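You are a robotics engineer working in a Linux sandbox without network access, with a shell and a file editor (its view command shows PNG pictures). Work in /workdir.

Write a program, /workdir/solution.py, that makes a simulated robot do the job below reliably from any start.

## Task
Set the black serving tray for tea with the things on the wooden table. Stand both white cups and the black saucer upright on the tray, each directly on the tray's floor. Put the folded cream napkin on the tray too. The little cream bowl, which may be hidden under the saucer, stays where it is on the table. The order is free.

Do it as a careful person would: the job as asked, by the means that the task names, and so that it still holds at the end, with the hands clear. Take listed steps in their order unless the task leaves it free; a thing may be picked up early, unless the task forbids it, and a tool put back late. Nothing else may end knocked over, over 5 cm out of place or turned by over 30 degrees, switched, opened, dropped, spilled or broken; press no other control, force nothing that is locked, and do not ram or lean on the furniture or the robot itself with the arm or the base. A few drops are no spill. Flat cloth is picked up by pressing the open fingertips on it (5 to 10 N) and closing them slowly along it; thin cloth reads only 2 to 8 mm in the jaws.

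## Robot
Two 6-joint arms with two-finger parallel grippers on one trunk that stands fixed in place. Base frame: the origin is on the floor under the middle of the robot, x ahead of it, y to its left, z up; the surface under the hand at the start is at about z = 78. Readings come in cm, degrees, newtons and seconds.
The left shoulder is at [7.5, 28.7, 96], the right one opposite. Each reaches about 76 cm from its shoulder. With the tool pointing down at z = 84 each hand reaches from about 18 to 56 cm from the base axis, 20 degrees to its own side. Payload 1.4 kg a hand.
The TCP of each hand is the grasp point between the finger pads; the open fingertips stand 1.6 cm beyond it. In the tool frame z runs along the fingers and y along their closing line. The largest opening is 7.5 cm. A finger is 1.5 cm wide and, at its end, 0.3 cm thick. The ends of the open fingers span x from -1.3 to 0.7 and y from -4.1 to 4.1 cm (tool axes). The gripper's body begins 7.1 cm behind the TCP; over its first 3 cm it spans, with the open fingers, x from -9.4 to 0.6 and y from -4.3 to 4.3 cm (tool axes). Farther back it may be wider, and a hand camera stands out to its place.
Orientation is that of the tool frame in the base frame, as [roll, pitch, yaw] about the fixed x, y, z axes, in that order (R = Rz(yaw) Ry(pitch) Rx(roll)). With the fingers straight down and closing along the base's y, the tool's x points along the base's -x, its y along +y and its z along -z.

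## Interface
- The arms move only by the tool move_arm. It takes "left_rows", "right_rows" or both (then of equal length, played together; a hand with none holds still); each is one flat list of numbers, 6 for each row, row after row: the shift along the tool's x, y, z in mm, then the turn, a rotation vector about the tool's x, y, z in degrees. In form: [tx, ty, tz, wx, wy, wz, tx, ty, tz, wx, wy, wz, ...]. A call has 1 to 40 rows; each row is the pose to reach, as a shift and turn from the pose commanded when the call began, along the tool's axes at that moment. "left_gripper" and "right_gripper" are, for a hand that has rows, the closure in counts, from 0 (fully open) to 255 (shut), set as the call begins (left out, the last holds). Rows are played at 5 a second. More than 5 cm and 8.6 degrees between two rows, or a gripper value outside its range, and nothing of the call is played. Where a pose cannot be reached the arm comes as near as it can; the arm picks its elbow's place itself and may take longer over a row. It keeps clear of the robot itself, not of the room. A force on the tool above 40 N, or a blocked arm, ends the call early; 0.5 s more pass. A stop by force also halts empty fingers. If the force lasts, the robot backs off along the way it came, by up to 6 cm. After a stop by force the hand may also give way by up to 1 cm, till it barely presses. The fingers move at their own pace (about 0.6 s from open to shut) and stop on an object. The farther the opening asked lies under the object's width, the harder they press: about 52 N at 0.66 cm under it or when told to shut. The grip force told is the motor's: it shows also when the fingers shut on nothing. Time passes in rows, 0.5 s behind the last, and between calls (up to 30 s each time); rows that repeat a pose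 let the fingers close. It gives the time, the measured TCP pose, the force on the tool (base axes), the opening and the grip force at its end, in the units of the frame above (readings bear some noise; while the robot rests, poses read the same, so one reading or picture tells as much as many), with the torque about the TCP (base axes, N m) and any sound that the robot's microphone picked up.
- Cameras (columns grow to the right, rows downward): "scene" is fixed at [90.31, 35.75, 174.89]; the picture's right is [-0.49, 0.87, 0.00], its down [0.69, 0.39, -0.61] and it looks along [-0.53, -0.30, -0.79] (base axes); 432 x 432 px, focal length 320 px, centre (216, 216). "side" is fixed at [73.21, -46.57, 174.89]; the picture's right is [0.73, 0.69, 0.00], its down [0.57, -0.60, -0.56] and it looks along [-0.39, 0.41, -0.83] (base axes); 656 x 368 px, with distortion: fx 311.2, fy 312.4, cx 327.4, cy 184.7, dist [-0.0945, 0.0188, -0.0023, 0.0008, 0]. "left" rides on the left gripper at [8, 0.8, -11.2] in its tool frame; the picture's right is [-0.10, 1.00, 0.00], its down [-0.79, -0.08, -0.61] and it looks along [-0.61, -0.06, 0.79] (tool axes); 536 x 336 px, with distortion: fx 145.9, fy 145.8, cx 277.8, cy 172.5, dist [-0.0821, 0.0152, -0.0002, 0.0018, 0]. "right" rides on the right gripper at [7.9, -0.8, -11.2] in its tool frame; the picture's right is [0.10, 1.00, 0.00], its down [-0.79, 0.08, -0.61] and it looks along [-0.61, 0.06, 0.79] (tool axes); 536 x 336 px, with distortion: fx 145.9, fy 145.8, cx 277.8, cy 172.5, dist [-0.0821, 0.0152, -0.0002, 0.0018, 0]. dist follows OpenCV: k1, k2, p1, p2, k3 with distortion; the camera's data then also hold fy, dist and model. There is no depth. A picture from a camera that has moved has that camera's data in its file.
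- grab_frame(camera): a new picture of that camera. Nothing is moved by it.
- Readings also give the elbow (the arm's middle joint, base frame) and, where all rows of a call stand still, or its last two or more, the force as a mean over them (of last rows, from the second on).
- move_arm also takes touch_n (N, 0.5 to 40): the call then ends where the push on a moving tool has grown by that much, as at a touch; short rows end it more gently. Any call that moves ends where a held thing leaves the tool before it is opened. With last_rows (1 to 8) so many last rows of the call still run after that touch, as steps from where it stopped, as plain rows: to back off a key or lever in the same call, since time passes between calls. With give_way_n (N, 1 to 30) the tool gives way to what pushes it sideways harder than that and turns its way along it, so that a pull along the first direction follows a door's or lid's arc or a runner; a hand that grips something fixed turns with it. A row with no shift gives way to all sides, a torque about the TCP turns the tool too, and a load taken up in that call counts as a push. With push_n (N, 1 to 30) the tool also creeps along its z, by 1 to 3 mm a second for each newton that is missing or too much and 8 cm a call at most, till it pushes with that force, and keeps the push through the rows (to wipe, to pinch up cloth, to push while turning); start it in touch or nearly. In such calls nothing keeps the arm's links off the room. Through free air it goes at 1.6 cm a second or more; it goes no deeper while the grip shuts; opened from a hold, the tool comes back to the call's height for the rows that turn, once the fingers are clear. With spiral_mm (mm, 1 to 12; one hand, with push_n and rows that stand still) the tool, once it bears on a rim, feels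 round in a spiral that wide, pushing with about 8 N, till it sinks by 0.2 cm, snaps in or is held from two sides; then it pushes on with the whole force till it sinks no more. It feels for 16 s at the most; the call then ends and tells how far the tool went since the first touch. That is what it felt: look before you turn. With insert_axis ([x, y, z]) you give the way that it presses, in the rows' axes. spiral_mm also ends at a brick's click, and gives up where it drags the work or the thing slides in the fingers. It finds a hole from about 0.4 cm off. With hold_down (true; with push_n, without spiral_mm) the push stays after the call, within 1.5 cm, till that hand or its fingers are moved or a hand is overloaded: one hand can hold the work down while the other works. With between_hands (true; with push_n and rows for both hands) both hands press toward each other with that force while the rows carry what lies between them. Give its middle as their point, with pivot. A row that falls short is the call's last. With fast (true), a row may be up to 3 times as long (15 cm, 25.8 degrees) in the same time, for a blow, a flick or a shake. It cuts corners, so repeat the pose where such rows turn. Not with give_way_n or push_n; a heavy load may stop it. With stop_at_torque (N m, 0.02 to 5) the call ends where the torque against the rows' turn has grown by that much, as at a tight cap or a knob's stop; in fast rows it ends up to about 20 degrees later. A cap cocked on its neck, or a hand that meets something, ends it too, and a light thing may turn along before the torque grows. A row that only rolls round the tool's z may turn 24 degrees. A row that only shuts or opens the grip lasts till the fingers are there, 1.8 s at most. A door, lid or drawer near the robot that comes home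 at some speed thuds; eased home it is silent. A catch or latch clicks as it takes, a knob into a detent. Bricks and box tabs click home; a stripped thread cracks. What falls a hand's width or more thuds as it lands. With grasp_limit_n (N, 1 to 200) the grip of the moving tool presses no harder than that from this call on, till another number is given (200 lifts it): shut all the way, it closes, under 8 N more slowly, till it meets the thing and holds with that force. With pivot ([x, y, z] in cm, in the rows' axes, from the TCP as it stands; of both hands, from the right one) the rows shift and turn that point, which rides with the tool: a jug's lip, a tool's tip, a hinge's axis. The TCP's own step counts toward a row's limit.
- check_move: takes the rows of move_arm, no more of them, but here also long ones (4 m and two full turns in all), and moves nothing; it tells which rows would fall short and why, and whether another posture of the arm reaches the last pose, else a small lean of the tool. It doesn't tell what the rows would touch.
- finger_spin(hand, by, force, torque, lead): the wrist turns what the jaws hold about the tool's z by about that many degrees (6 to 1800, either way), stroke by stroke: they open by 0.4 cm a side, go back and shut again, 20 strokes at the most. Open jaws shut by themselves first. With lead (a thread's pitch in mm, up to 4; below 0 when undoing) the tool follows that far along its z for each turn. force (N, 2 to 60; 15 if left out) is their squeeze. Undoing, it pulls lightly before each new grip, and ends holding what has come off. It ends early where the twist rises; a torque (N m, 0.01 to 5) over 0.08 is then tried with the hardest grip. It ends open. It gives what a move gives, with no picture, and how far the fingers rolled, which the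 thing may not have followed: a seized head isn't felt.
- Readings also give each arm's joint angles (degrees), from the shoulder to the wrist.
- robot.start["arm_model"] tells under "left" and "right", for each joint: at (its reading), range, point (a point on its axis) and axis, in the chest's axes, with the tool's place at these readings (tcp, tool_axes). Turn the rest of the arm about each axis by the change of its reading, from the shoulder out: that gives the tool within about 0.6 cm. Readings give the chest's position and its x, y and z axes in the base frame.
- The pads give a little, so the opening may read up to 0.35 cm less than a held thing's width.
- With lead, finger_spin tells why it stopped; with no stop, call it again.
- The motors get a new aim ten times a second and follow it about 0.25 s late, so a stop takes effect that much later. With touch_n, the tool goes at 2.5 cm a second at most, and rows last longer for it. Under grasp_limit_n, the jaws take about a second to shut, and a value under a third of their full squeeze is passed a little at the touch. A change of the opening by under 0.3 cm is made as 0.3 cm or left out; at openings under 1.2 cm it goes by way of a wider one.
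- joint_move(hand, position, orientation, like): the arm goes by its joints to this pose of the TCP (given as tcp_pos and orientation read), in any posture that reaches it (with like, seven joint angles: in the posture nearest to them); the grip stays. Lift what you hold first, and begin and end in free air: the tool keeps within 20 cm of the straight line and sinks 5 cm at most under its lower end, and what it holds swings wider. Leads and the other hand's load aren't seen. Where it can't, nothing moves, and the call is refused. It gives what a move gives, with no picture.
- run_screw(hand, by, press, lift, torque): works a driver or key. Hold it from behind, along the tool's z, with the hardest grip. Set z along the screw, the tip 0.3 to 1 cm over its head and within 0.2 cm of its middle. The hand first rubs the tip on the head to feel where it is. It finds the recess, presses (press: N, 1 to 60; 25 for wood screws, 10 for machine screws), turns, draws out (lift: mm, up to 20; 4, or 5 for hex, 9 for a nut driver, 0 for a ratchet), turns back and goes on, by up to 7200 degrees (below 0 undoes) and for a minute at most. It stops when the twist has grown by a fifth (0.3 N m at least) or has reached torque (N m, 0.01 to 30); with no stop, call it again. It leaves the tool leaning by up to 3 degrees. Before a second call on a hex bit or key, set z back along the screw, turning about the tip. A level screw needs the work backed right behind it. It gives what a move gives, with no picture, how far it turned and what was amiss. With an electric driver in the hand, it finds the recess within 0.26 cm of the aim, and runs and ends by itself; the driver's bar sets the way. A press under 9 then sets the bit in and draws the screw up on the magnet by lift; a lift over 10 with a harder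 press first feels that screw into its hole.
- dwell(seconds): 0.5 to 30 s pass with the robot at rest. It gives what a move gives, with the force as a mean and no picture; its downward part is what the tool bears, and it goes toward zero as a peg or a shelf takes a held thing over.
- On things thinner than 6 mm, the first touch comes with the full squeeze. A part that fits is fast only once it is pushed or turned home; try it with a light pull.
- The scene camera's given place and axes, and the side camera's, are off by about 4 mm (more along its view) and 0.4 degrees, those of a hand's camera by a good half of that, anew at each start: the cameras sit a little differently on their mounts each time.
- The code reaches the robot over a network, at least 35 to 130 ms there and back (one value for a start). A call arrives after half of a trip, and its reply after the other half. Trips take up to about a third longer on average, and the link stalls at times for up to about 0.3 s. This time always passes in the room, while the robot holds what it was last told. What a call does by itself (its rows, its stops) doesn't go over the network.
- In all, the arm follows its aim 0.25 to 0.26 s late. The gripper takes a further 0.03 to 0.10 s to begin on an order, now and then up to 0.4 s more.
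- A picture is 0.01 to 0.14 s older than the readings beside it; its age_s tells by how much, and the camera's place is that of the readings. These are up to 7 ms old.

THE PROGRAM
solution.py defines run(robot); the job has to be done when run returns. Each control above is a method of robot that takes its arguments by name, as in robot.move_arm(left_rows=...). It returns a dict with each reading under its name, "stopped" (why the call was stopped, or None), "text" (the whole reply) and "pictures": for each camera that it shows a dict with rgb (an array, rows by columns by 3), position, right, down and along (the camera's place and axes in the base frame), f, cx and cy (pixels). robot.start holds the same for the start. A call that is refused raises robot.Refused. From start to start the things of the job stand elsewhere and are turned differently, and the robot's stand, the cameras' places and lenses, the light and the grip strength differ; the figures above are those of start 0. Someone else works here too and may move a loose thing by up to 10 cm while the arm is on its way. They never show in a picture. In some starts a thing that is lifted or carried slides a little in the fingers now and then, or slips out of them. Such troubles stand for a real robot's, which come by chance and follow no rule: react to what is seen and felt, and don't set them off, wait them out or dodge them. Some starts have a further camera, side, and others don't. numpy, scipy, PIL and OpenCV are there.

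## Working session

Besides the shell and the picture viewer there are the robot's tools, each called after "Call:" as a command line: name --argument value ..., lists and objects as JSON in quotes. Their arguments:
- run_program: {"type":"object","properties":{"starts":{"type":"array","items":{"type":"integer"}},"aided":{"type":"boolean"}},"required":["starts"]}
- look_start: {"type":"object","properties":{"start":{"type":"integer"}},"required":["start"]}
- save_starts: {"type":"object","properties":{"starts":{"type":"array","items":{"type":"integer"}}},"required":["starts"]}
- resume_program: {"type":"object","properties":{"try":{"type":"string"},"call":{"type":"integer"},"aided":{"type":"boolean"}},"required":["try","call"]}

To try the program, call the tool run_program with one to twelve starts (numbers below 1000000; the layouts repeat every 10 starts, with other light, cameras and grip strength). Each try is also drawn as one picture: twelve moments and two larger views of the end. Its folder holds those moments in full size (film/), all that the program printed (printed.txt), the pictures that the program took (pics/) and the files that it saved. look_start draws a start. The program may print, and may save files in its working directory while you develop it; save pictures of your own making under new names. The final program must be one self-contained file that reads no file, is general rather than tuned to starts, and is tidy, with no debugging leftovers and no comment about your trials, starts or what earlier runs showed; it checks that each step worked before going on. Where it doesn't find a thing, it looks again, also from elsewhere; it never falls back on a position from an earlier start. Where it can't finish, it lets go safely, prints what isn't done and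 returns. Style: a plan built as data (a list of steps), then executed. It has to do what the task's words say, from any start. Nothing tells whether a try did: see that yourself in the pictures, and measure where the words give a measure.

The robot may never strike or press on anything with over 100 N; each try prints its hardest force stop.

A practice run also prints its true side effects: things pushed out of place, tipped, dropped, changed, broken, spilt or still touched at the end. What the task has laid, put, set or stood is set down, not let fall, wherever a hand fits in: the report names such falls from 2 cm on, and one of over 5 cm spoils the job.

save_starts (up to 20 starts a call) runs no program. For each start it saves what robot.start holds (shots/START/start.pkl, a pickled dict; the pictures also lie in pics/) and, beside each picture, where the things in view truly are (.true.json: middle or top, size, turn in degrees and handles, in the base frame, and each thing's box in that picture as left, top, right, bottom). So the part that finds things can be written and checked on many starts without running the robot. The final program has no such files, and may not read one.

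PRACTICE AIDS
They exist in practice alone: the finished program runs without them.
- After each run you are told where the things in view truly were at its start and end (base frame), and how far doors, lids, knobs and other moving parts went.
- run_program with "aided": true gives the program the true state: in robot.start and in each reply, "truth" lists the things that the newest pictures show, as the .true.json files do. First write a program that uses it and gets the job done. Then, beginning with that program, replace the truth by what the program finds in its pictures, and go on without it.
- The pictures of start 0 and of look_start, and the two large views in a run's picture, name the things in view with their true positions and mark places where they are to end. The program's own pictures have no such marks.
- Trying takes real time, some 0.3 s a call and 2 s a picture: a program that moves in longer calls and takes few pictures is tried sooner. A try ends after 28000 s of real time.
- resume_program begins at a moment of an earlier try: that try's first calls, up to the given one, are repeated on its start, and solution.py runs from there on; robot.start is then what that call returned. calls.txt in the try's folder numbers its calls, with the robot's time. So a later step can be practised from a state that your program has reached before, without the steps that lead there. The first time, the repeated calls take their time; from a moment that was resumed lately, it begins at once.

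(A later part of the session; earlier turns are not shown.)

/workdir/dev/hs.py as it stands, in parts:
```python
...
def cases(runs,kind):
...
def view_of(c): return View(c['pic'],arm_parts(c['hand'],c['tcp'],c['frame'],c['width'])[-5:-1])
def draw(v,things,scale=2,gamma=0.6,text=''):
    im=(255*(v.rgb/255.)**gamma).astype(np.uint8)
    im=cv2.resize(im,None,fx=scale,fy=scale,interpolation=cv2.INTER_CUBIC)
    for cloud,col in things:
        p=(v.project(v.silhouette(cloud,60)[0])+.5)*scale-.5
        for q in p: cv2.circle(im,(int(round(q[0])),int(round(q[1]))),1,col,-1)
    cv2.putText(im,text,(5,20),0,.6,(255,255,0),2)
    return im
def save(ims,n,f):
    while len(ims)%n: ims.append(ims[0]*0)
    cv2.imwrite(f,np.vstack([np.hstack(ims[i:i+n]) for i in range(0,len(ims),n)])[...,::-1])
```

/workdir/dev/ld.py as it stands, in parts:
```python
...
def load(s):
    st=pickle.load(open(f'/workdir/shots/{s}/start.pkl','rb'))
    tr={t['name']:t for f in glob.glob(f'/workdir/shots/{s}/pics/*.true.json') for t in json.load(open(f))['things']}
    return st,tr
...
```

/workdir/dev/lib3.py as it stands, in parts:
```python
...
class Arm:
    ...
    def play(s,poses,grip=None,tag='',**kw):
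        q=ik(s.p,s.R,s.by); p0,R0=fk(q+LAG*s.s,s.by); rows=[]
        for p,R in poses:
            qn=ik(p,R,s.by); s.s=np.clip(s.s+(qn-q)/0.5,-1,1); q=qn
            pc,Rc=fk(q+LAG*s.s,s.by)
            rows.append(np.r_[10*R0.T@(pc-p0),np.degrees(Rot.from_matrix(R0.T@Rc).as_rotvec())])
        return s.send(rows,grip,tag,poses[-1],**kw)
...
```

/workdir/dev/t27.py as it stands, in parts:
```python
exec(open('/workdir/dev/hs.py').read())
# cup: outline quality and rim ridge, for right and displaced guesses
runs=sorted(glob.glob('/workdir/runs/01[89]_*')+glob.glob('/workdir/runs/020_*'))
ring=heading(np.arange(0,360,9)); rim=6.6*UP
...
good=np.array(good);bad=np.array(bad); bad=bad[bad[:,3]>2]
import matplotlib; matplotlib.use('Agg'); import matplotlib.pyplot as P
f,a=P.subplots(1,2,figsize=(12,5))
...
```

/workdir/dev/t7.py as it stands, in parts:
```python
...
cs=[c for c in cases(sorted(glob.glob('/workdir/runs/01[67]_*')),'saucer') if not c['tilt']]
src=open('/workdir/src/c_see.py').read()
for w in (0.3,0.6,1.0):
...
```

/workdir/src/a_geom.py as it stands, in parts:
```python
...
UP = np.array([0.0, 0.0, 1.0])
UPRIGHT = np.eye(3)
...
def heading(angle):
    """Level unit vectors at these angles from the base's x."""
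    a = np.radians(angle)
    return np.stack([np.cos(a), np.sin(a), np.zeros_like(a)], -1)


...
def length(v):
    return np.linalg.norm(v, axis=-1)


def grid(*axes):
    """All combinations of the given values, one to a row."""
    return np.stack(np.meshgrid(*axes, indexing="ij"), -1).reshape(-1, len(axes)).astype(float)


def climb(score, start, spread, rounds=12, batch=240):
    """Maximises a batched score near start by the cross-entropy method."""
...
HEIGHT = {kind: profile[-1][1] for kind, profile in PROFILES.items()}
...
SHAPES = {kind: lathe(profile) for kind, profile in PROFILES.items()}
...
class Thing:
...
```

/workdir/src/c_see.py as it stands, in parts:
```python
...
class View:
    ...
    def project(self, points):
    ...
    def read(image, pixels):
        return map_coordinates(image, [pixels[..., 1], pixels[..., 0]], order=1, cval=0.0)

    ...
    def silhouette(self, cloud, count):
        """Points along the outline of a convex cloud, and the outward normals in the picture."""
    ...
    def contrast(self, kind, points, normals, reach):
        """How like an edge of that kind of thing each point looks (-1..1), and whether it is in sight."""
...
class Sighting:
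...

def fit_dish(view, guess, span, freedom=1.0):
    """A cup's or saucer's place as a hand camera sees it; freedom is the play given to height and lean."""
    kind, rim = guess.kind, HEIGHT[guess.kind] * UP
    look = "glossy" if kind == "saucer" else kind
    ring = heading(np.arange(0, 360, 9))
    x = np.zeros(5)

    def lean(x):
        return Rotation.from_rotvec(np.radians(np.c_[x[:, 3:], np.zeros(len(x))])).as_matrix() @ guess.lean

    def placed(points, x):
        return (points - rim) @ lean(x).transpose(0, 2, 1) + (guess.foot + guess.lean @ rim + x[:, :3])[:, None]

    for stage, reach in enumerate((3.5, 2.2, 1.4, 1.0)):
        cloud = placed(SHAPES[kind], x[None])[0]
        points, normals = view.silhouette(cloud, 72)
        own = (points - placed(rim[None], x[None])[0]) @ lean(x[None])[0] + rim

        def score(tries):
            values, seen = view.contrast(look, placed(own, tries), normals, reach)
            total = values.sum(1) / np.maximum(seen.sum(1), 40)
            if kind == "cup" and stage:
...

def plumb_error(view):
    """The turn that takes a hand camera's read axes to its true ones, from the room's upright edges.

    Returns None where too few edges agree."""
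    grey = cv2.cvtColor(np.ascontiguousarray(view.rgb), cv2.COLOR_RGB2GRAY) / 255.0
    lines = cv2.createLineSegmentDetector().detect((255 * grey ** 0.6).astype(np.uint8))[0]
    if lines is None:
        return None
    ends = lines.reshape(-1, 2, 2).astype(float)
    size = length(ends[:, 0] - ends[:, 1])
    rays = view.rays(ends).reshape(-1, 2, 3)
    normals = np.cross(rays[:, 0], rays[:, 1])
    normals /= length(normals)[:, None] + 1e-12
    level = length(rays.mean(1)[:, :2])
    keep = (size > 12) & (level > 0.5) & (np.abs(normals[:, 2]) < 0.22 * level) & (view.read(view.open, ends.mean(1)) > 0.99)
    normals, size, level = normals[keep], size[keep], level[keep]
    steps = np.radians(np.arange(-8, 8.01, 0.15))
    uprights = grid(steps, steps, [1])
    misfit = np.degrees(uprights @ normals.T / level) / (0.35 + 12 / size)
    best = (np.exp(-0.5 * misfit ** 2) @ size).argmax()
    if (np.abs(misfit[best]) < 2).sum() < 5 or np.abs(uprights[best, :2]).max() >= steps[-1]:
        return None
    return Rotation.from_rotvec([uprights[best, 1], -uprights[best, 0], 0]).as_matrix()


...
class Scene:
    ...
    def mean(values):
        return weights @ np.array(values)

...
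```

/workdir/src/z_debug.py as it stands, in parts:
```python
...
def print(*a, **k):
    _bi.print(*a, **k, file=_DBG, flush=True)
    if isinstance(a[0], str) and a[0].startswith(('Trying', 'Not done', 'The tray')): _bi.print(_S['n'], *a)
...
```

View /workdir/pics/m1.png

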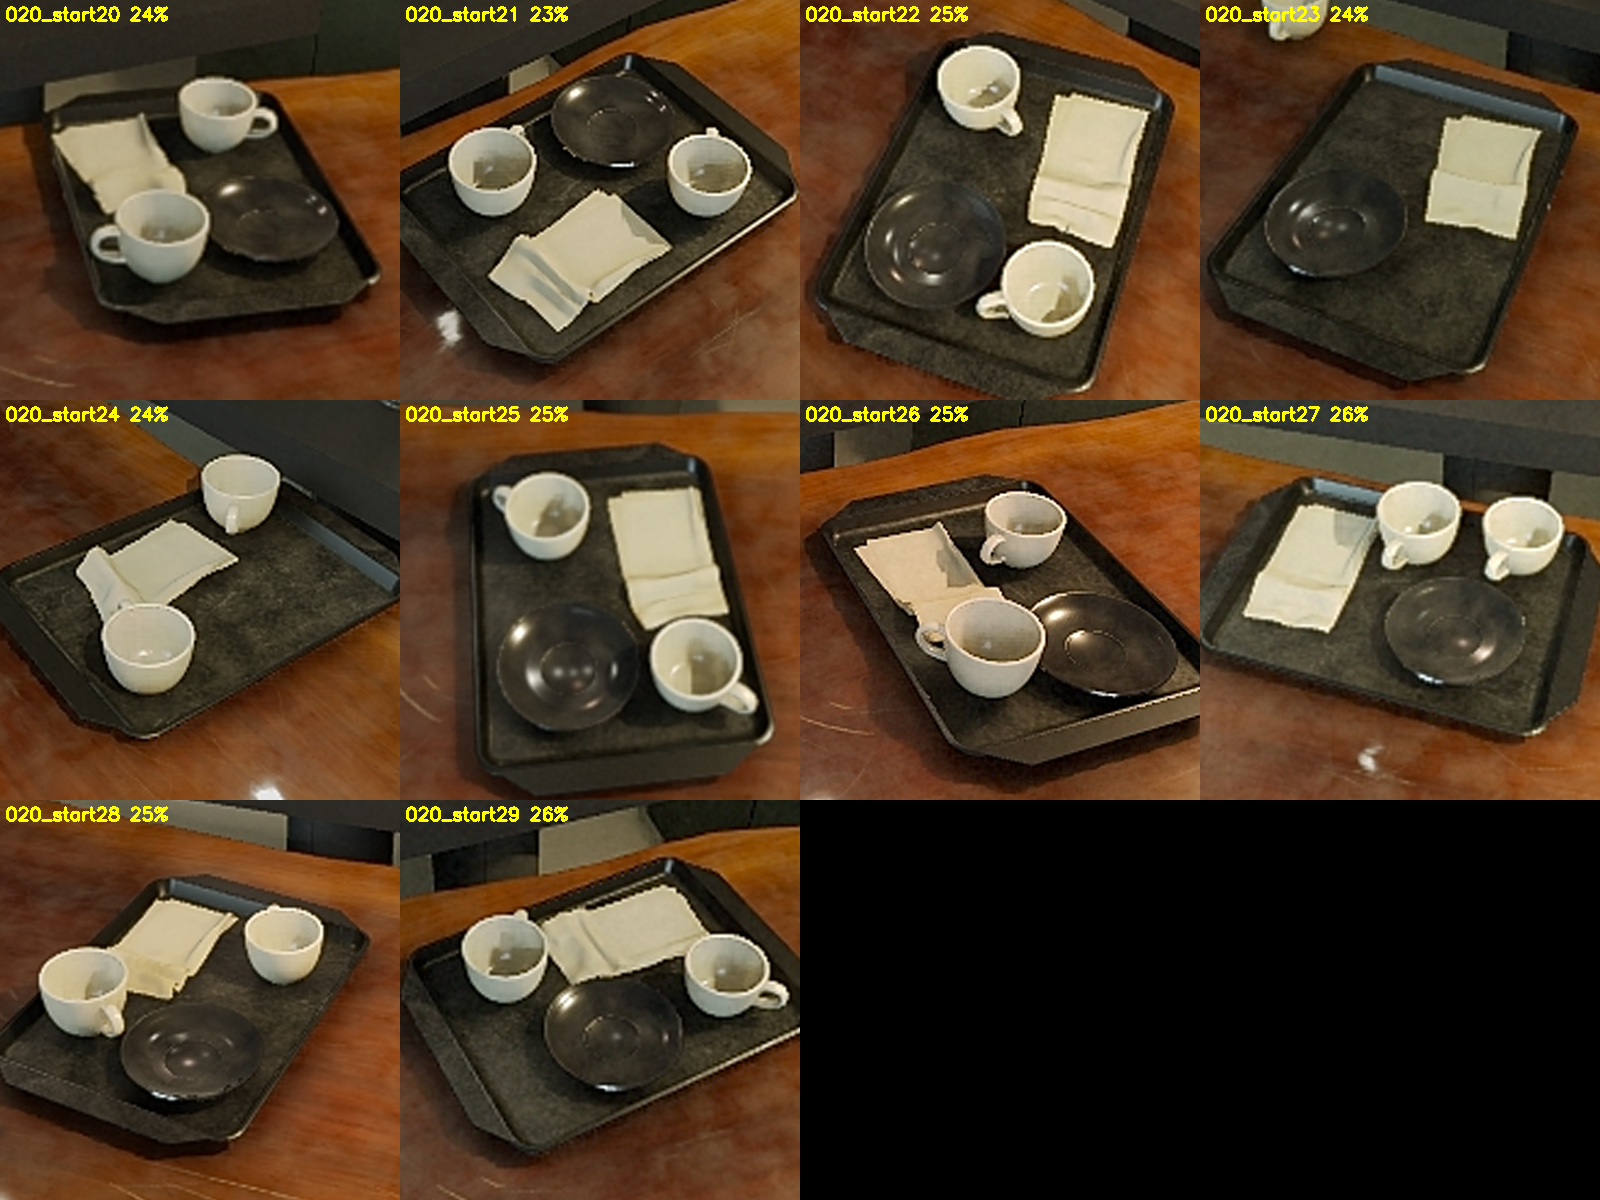

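```bash
cd /workdir; export OMP_NUM_THREADS=1 OPENBLAS_NUM_THREADS=1; python3 - <<'EOF'
s=open('/workdir/dev/t27.py').read()
s=s[:s.index('import matplotlib')]+'''
pickle.dump((good,bad),open('/tmp/gb.pkl','wb'))
for l in (0,1):
    g=good[good[:,0]==l]; b=bad[bad[:,0]==l]
    print('low' if l else 'high',len(g),len(b))
    for name,f in (('q',lambda a:a[:,1]),('ridge',lambda a:a[:,2]),('q+r',lambda a:a[:,1]+a[:,2])):
        print('  ',name,'good lowest',np.sort(f(g))[:7],'bad highest',np.sort(f(b))[-7:])
'''
open('/workdir/dev/t27.py','w').write(s)
EOF
python3 dev/t27.py
```

```text
high 52 68
   q good lowest [0.61 0.62 0.63 0.64 0.65 0.66 0.66] bad highest [0.31 0.31 0.33 0.36 0.37 0.53 0.76]
   ridge good lowest [0.46 0.47 0.48 0.5  0.51 0.51 0.51] bad highest [0.23 0.24 0.24 0.29 0.32 0.33 0.57]
   q+r good lowest [1.12 1.14 1.15 1.15 1.15 1.17 1.17] bad highest [0.46 0.47 0.51 0.55 0.58 0.58 1.33]
low 46 84
   q good lowest [0.35 0.39 0.58 0.58 0.58 0.59 0.62] bad highest [0.34 0.35 0.36 0.36 0.39 0.4  0.5 ]
   ridge good lowest [0.26 0.37 0.44 0.44 0.45 0.46 0.46] bad highest [0.22 0.22 0.23 0.24 0.24 0.24 0.24]
   q+r good lowest [0.64 0.81 0.98 1.07 1.07 1.08 1.1 ] bad highest [0.47 0.53 0.53 0.53 0.59 0.6  0.73]
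```

```bash
cd /workdir; export OMP_NUM_THREADS=1 OPENBLAS_NUM_THREADS=1; cat > dev/t28.py <<'EOF'
exec(open('/workdir/dev/hs.py').read())
runs=sorted(glob.glob('/workdir/runs/01[6789]_*')+glob.glob('/workdir/runs/020_*'))
ims=[];seen=set();out=[]
for c in cases(runs,'saucer'):
    key=(c['run'],c['hand'],c['tcp'][2]>86.5)
    if key in seen: continue
    seen.add(key); out.append(c)
pickle.dump(out,open('/tmp/saucer_cases.pkl','wb'))
print(len(out))
for c in [c for c in out if c['tcp'][2]<86.5][-24:]:
    v=view_of(c)
    im=draw(v,[],scale=1,gamma=0.6)
    m=(v.project(c['true']+2*UP)).astype(int)+300
    im=cv2.resize(np.pad(im,((300,300),(300,300),(0,0)))[m[1]-100:m[1]+100,m[0]-66:m[0]+67],None,fx=1.5,fy=1.5,interpolation=cv2.INTER_CUBIC)
    cv2.putText(im,c['run'][2:].replace('_start','/'),(2,12),0,.5,(255,255,0),1); ims.append(im)
save(ims,8,'/workdir/pics/m1.png')
EOF
python3 dev/t28.py
```

```text
59
```

View /workdir/pics/m1.png

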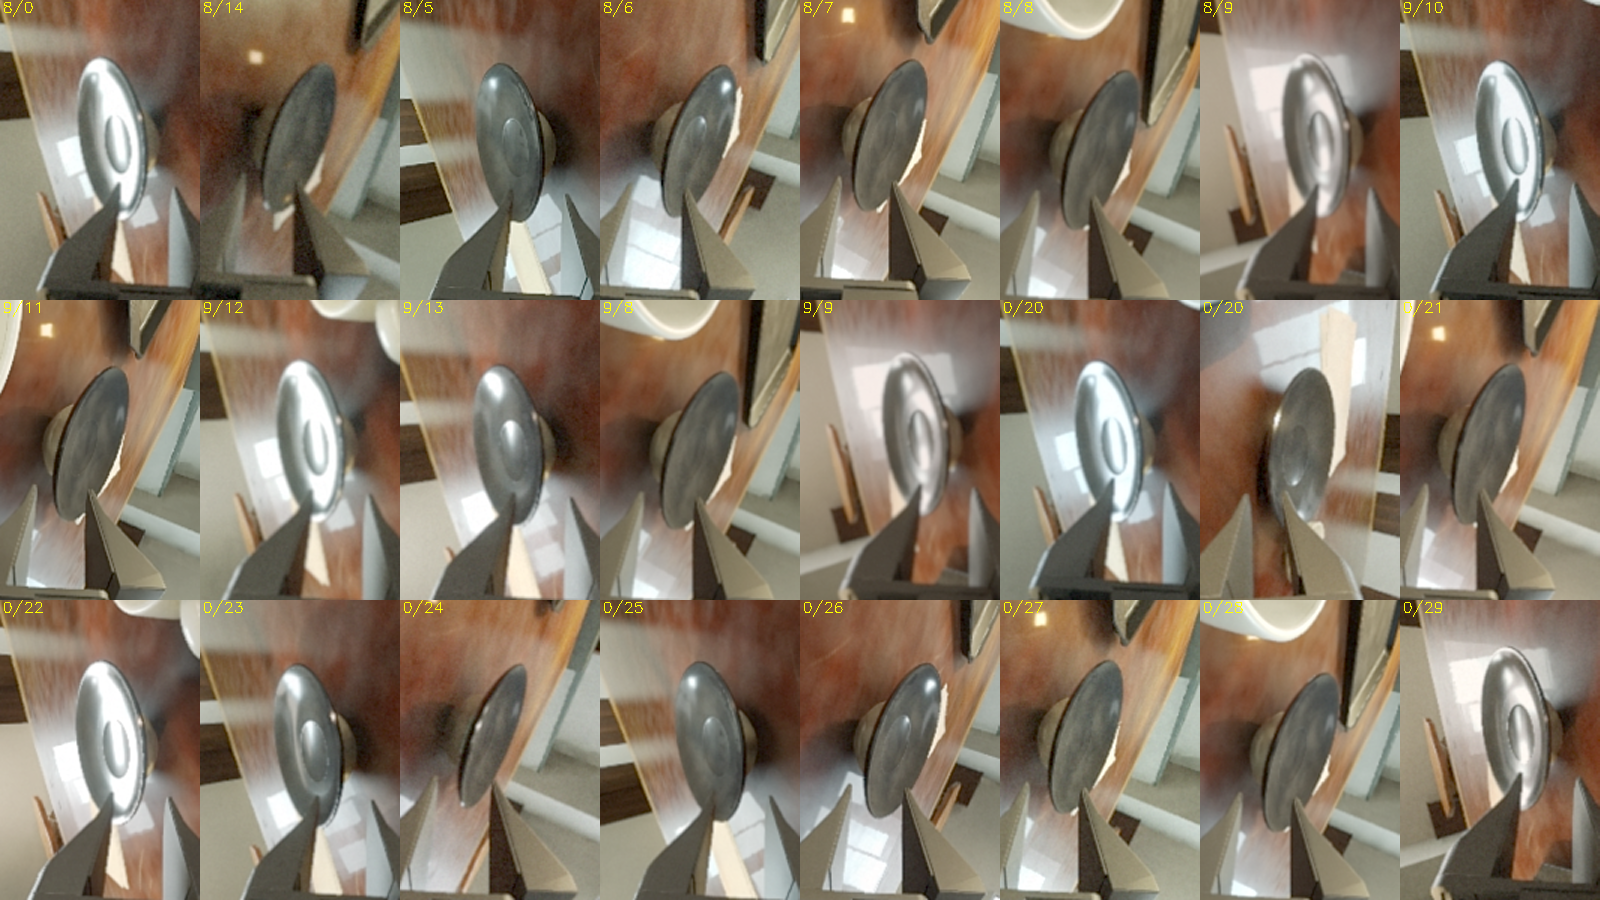

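```bash
cd /workdir; export OMP_NUM_THREADS=1 OPENBLAS_NUM_THREADS=1; cat > dev/t29.py <<'EOF'
exec(open('/workdir/dev/hs.py').read())
out=pickle.load(open('/tmp/saucer_cases.pkl','rb'))
ims=[]; rv=lambda m: None if m is None else Rotation.from_matrix(m).as_rotvec(degrees=True)[:2].round(1)
lows={(c['run'],c['hand']):c for c in out if c['tcp'][2]<86.5}
for c in [c for c in out if c['tcp'][2]>86.5]:
    v=view_of(c); s=fit_dish(v,Thing('saucer',c['guess'].copy()),3.5); th=s.thing; pe=plumb_error(v)
    lo=lows.get((c['run'],c['hand'])); pl=lo and plumb_error(view_of(lo))
    print(c['run'],'err',(th.foot-c['true']).round(1),'lean',rv(th.lean),'plumb',rv(None if pe is None else pe.T),'low plumb',rv(None if pl is None else pl.T),'q%.2f'%s.quality)
    im=draw(v,[(SHAPES['saucer']@th.lean.T+th.foot,(255,0,0))],scale=2,gamma=0.6)
    m=(v.project(c['true']+2*UP)*2).astype(int)+300
    im=np.pad(im,((300,300),(300,300),(0,0)))[m[1]-150:m[1]+150,m[0]-100:m[0]+100].copy()
    cv2.putText(im,c['run'][2:].replace('_start','/'),(2,12),0,.5,(255,255,0),1); ims.append(im)
save(ims[-24:],8,'/workdir/pics/m1.png')
EOF
python3 dev/t29.py
```

```text
016_start2 err [-0.  -0.  -0.5] lean [1.1 0.6] plumb [0.9 0.6] low plumb [1.1 0.6] q0.78
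017_start0 err [-0.1 -0.8 -1.1] lean [-2.1  4.9] plumb [-1.8  4.5] low plumb None q0.76
017_start1 err [ 0.1 -0.3 -0.3] lean [-1.3 -1. ] plumb [-0.9 -0.6] low plumb [-1. -0.] q0.72
017_start3 err [0.3 0.1 0.2] lean [-0.6 -0.1] plumb [-0.1 -0.8] low plumb [ 0.  -0.6] q0.76
017_start4 err [ 0.7 -1.   1.1] lean [-2.6  3. ] plumb [-4.2  3.9] low plumb [-3.9  4. ] q0.70
017_start5 err [-0.1 -0.3 -0.5] lean [-0.   2.5] plumb [0.3 2.1] low plumb [0.2 1.9] q0.75
018_start0 err [-0.2 -0.8 -1. ] lean [-1.7  4.9] plumb [-1.8  4.5] low plumb [-1.5  4.6] q0.75
018_start14 err [ 0.3  1.3 -0.4] lean [-0.5  4.9] plumb [0.3 6.6] low plumb [0.6 5.7] q0.72
018_start5 err [-0.1 -0.4 -0.5] lean [0.  2.4] plumb [0.2 1.8] low plumb [0.2 2.1] q0.75
018_start6 err [0.2 0.5 0.1] lean [1.3 0. ] plumb [ 1.8 -0.6] low plumb [ 1.8 -0.8] q0.66
018_start7 err [-0.2  0.4 -1. ] lean [-3.8  1.9] plumb [-2.4  2.4] low plumb [-2.2  1. ] q0.67
018_start8 err [ 0.4 -0.5  0.8] lean [-1.4 -4.6] plumb [-0.6 -3.6] low plumb [-0.3 -4.7] q0.72
018_start9 err [ 0.3 -0.7 -1.3] lean [-0.4  1. ] plumb [0.6 0.6] low plumb [0.8 0.1] q0.64
019_start10 err [-0.4 -0.8 -0.6] lean [-2.   4.5] plumb [-2.1  4.2] low plumb [-1.9  4. ] q0.77
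019_start11 err [-0.2 -0.5 -0.3] lean [-2.  -0.7] plumb [-0.9 -0.8] low plumb [-0.7 -1.2] q0.69
019_start12 err [-0.4  0.1 -0.4] lean [0.9 1.2] plumb [0.9 0.4] low plumb [1.1 0.7] q0.75
019_start13 err [-0.2  0.5  0.1] lean [-0.1  0.5] plumb [ 0.  -0.5] low plumb [ 0.2 -0. ] q0.69
019_start8 err [ 0.3 -0.6  0.9] lean [-1.5 -4.5] plumb [-0.4 -4.1] low plumb [-0.3 -4.5] q0.72
019_start9 err [ 0.3 -0.7 -1.3] lean [-0.3  0.8] plumb [0.6 0.7] low plumb [0.8 0.6] q0.64
020_start20 err [ 0.  -0.9 -0.7] lean [-2.4  4.5] plumb [-1.9  4.2] low plumb [-1.9  3.7] q0.76
020_start20 err [-0.6 -0.1  1.2] lean [-3.2 -1.9] plumb [-3.1 -0.6] low plumb [-2.8 -0.2] q0.59
020_start21 err [ 0.1 -0.1 -1. ] lean [-0.3  0.8] plumb [-1.   0.3] low plumb [-1.2  0.4] q0.68
020_start22 err [ 0.   0.2 -0.6] lean [0.4 1. ] plumb [0.9 0.6] low plumb [0.9 0.4] q0.75
020_start23 err [ 0.7  0.1 -0.5] lean [-0.1 -1.4] plumb [ 0.2 -0.3] low plumb [-0.1 -0.8] q0.70
020_start24 err [-0.3  0.9  0.2] lean [ 1.6 -4.3] plumb [1.2 4.8] low plumb [0.8 5.2] q0.63
020_start25 err [-0.1 -0.2 -0.6] lean [0.9 1.4] plumb [0.3 1.9] low plumb [0.2 1.8] q0.75
020_start26 err [0.5 0.8 0.6] lean [ 0.1 -1.1] plumb [ 1.1 -0.2] low plumb [1.1 0.1] q0.64
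020_start27 err [-0.5 -0.1 -1.2] lean [-3.5  1.7] plumb [-2.4  1.8] low plumb [-2.4  1.3] q0.70
020_start28 err [ 0.7 -0.5  0.8] lean [-1.2 -4.8] plumb [-0.6 -3.8] low plumb [-0.6 -4.4] q0.72
020_start29 err [-0.6 -1.1 -1.2] lean [-0.6  1.7] plumb [0.8 0.7] low plumb [0.8 0.1] q0.70
```

View /workdir/pics/m1.png

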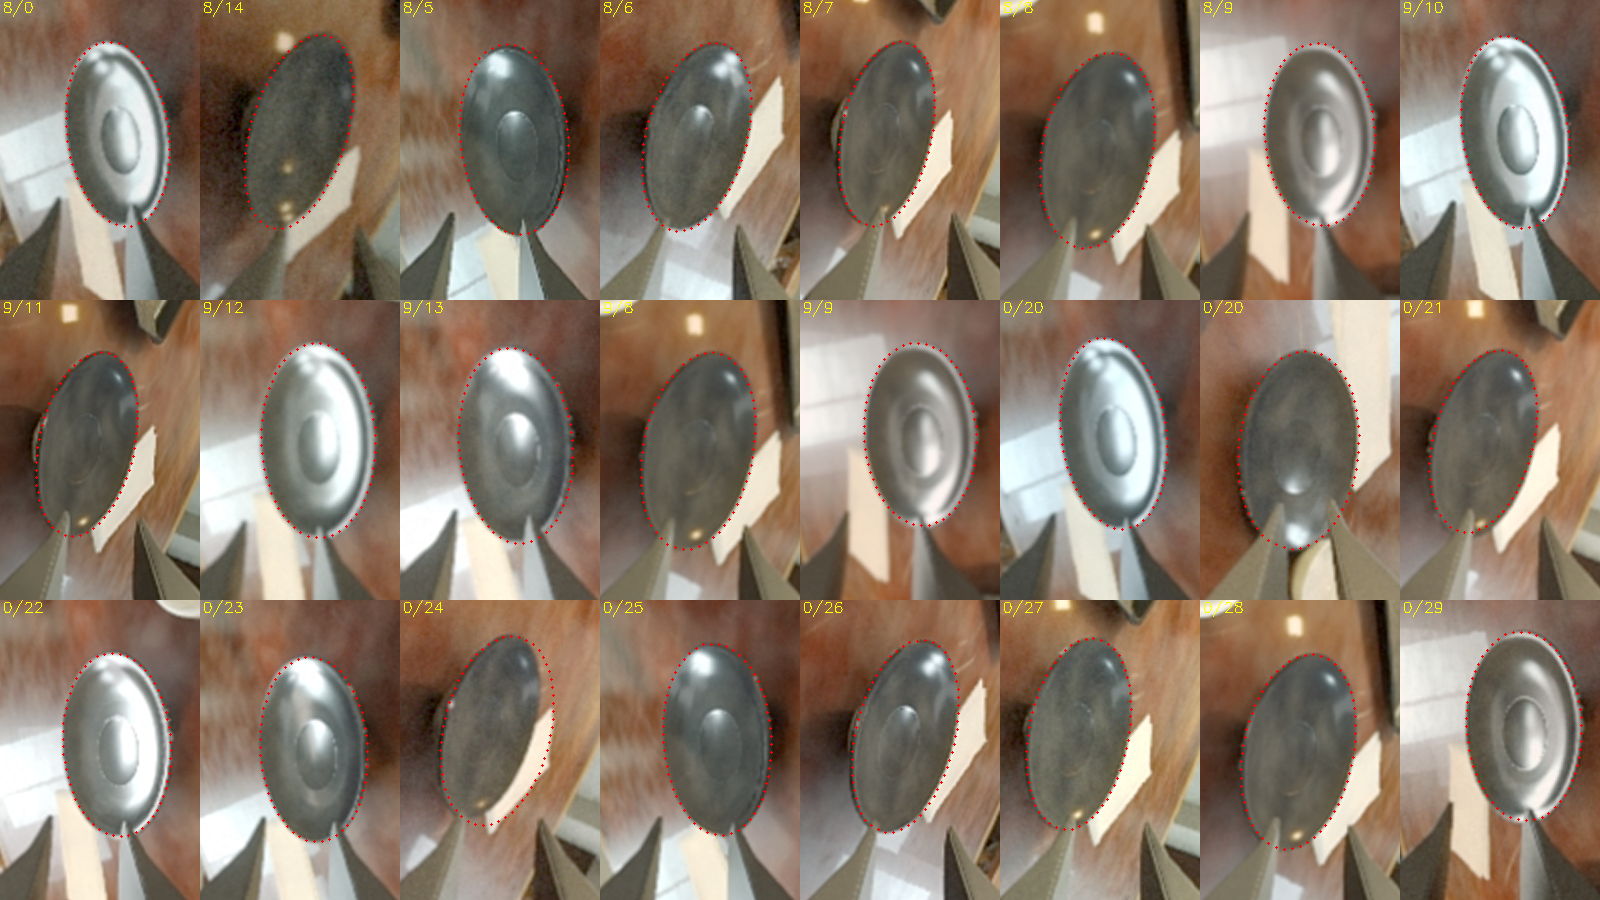

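```bash
cd /workdir; python3 - <<'EOF'
import re
p='src/c_see.py'; s=open(p).read()
old=s[s.index("    for stage, reach in enumerate((3.5, 2.2, 1.4, 1.0)):"):s.index("def plumb_error")]
new='''    def bright_rim(x):
        on, within, beyond = (view.project(placed(r * ring + rim, x)) for r in (4.42, 3.8, 5.0))
        ridge = view.read(view.light, on) - (view.read(view.light, within) + view.read(view.light, beyond)) / 2
        return (view.read(view.open, on) * ridge / (np.abs(ridge) + 1)).mean(1)

    for stage, reach in enumerate((3.5, 2.2, 1.4, 1.0)):
        cloud = placed(SHAPES[kind], x[None])[0]
        points, normals = view.silhouette(cloud, 72)
        own = (points - placed(rim[None], x[None])[0]) @ lean(x[None])[0] + rim

        def score(tries):
            values, seen = view.contrast(look, placed(own, tries), normals, reach)
            total = values.sum(1) / np.maximum(seen.sum(1), 40)
            if kind == "cup" and stage:
                total = total + 0.4 * bright_rim(tries)
            return total - 0.006 * length(tries[:, 2:] / play) ** 2

        if stage == 0:
            steps = np.arange(-span, span + 0.01, 0.35)
            tries = grid(steps, steps, play[0] * np.linspace(-1.2, 1.2, 5), [0], [0])
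            x = tries[score(tries).argmax()]
        x = climb(score, x, np.r_[0.6, 0.6, 0.6 * play] / (1 + 0.7 * stage), rounds=10)[0]
    values, seen = view.contrast(look, placed(own, x[None]), normals, 1.5)
    quality = values.sum() / max(seen.sum(), 1)
    if kind == "cup":                # its shaded wall may look like the table, its rim never does
        quality = (quality + bright_rim(x[None])[0]) / 2
    found = replace(guess, foot=placed(np.zeros((1, 3)), x[None])[0, 0], lean=lean(x[None])[0])
    return Sighting(found, quality, seen.mean())


'''
s=s.replace(old,new)
s=s.replace('''def fit_dish(view, guess, span, freedom=1.0):
    """A cup's or saucer's place as a hand camera sees it; freedom is the play given to height and lean."""
''','''def fit_dish(view, guess, span, rise, tip):
    """A cup's or saucer's place as a hand camera sees it, given the play sideways, in height and in lean."""
''')
s=s.replace('''    ring = heading(np.arange(0, 360, 9))
    x = np.zeros(5)
''','''    ring, play = heading(np.arange(0, 360, 9)), np.array([rise, tip, tip])
    x = np.zeros(5)
''')
open(p,'w').write(s)
EOF
export OMP_NUM_THREADS=1 OPENBLAS_NUM_THREADS=1; cat > dev/t30.py <<'EOF'
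exec(open('/workdir/dev/hs.py').read())
kind=sys.argv[1]
runs=sorted(glob.glob('/workdir/runs/01[6789]_*')+glob.glob('/workdir/runs/020_*'))
rv=lambda m: None if m is None else Rotation.from_matrix(m).as_rotvec(degrees=True)[:2].round(1)
cs=cases(runs,kind); pairs=[]; seen=set()
for a,b in zip(cs,cs[1:]):
    if a['run']==b['run'] and b['n']-a['n']==2 and a['tcp'][2]-b['tcp'][2]>1.5 and length(a['true']-b['true'])<0.3 and a['tilt']<3 and length(a['true']-a['guess'])<3:
        key=(a['run'],tuple(np.round(a['true']/3)))
        if key not in seen: pairs.append((a,b)); seen.add(key)
R=HEIGHT[kind]*UP; rng=np.random.default_rng(0)
res={}; bad=[]
for a,b in pairs:
    va,vb=view_of(a),view_of(b); pa,pb=plumb_error(va),plumb_error(vb)
    line=f"{a['run']:12s} {a['n']:3d} {rv(pa)} {rv(pb)}"
    for tip in (None,4,2):
        def fit(v,p,g,span):
            if tip and p is not None: return fit_dish(v,replace(g,lean=p.T),span,1.0,tip)
            return fit_dish(v,replace(g,lean=UPRIGHT),span,1.0,4)
        s=fit(va,pa,Thing(kind,a['guess'].copy()),3.5)
        t=fit(vb,pb,s.thing,1.4) if kind=='cup' else fit_dish(vb,s.thing,1.4,0.2,0.8)
        top=lambda s:s.thing.foot+s.thing.lean@R-R
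        res.setdefault(tip,[]).append(np.r_[s.quality,t.quality,top(t)-top(s),top(t)-b['true'],0 if pa is None else length(rv(s.thing.lean@pa))])
        line+=' | q%.2f %.2f d%s'%(s.quality,t.quality,(top(t)-top(s)).round(1))
    for k in range(2):
        d=rng.uniform(3.5,10)*heading(rng.uniform(0,360))
        g=replace(s.thing,foot=s.thing.foot+d)
        s2=fit(va,pa,g,3.5); t2=fit(vb,pb,g,1.4) if kind=='cup' else fit_dish(vb,g,1.4,0.2,0.8)
        bad.append([s2.quality*(length((s2.thing.foot-s.thing.foot)[:2])>2),t2.quality*(length((t2.thing.foot-s.thing.foot)[:2])>2)])
    if pa is None or pb is None or min(s.quality,t.quality)<0.5: print(line)
for tip,r in res.items():
    r=np.array(r); print(tip,len(r),'q hi',np.sort(r[:,0])[:4],'lo',np.sort(r[:,1])[:4],'rms d',np.sqrt((r[:,2:5]**2).mean(0)),'max',np.abs(r[:,2:5]).max(0),'rms e',np.sqrt((r[:,5:8]**2).mean(0)),'lean-plumb',np.sort(r[:,8])[-4:])
print('bad',np.sort(bad,0)[-8:].T)
EOF
(python3 dev/t30.py cup > /tmp/a.txt &  python3 dev/t30.py saucer > /tmp/b.txt; wait); cat /tmp/a.txt /tmp/b.txt
```

```text
017_start4   117 [2.7 2.3] None | q0.59 0.50 d[-0.1  0.6 -0.1] | q0.59 0.50 d[-0.1  0.5 -0.1] | q0.59 0.50 d[-0.1  0.5 -0.1]
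018_start5    72 [ 6.3 -7.2] None | q0.71 0.67 d[ 0.1  0.  -0.1] | q0.71 0.67 d[ 0.  -0.  -0.1] | q0.69 0.67 d[ 0.  -0.  -0.2]
018_start6   108 None [0.3 1.1] | q0.58 0.55 d[-0.3  0.2  0.1] | q0.58 0.55 d[-0.3  0.2  0.1] | q0.58 0.55 d[-0.3  0.2  0. ]
019_start12   89 [-1.4  1.5] None | q0.68 0.64 d[-0.1 -0.3 -0. ] | q0.68 0.64 d[-0.1 -0.3  0. ] | q0.68 0.64 d[-0.1 -0.3  0. ]
019_start9    69 [-0.8 -5.1] None | q0.61 0.56 d[ 0.3  0.3 -0.1] | q0.61 0.56 d[ 0.3  0.4 -0.1] | q0.61 0.56 d[ 0.2  0.4 -0.1]
020_start23   74 [-0.8  2. ] [-0.3  1.8] | q0.65 0.32 d[-0.2 -0.1  0.3] | q0.65 0.32 d[-0.2 -0.1  0.3] | q0.65 0.32 d[-0.2  0.1  0.3]
020_start25   73 [ 6.7 -6.7] None | q0.70 0.67 d[ 0.1 -0.2 -0.1] | q0.70 0.66 d[ 0.1 -0.2 -0.2] | q0.68 0.66 d[ 0.1 -0.2 -0.2]
020_start29   71 None [ 1.8 -1. ] | q0.64 0.60 d[0.1 0.1 0.2] | q0.64 0.60 d[0.1 0.1 0.2] | q0.64 0.60 d[0.1 0.1 0.2]
None 56 q hi [0.56 0.56 0.58 0.58] lo [0.32 0.49 0.5  0.53] rms d [0.2  0.16 0.12] max [0.85 0.55 0.34] rms e [0.42 0.61 0.8 ] lean-plumb [ 7.34  7.49  9.81 11.12]
4 56 q hi [0.56 0.57 0.57 0.58] lo [0.32 0.49 0.5  0.53] rms d [0.2  0.16 0.13] max [0.84 0.54 0.36] rms e [0.42 0.61 0.8 ] lean-plumb [5.19 5.55 8.46 9.18]
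2 56 q hi [0.56 0.56 0.57 0.57] lo [0.32 0.5  0.5  0.53] rms d [0.18 0.16 0.14] max [0.53 0.54 0.39] rms e [0.42 0.61 0.8 ] lean-plumb [2.94 3.28 5.39 7.15]
bad [[0.21 0.22 0.22 0.25 0.25 0.25 0.26 0.29]
 [0.23 0.23 0.24 0.25 0.3  0.31 0.32 0.33]]
None 29 q hi [0.59 0.63 0.64 0.64] lo [0.4  0.56 0.58 0.59] rms d [0.47 0.37 0.11] max [1.08 0.86 0.21] rms e [0.56 0.59 0.81] lean-plumb [1.46 1.79 1.92 9.  ]
4 29 q hi [0.59 0.64 0.64 0.64] lo [0.56 0.58 0.59 0.64] rms d [0.47 0.33 0.12] max [1.08 0.82 0.26] rms e [0.55 0.6  0.8 ] lean-plumb [1.35 1.49 1.65 1.66]
2 29 q hi [0.59 0.63 0.64 0.64] lo [0.56 0.58 0.59 0.63] rms d [0.47 0.34 0.12] max [1.07 0.82 0.25] rms e [0.57 0.6  0.82] lean-plumb [1.12 1.17 1.28 1.43]
bad [[0.42 0.43 0.44 0.44 0.45 0.46 0.52 0.56]
 [0.35 0.35 0.36 0.38 0.39 0.41 0.44 0.47]]
```

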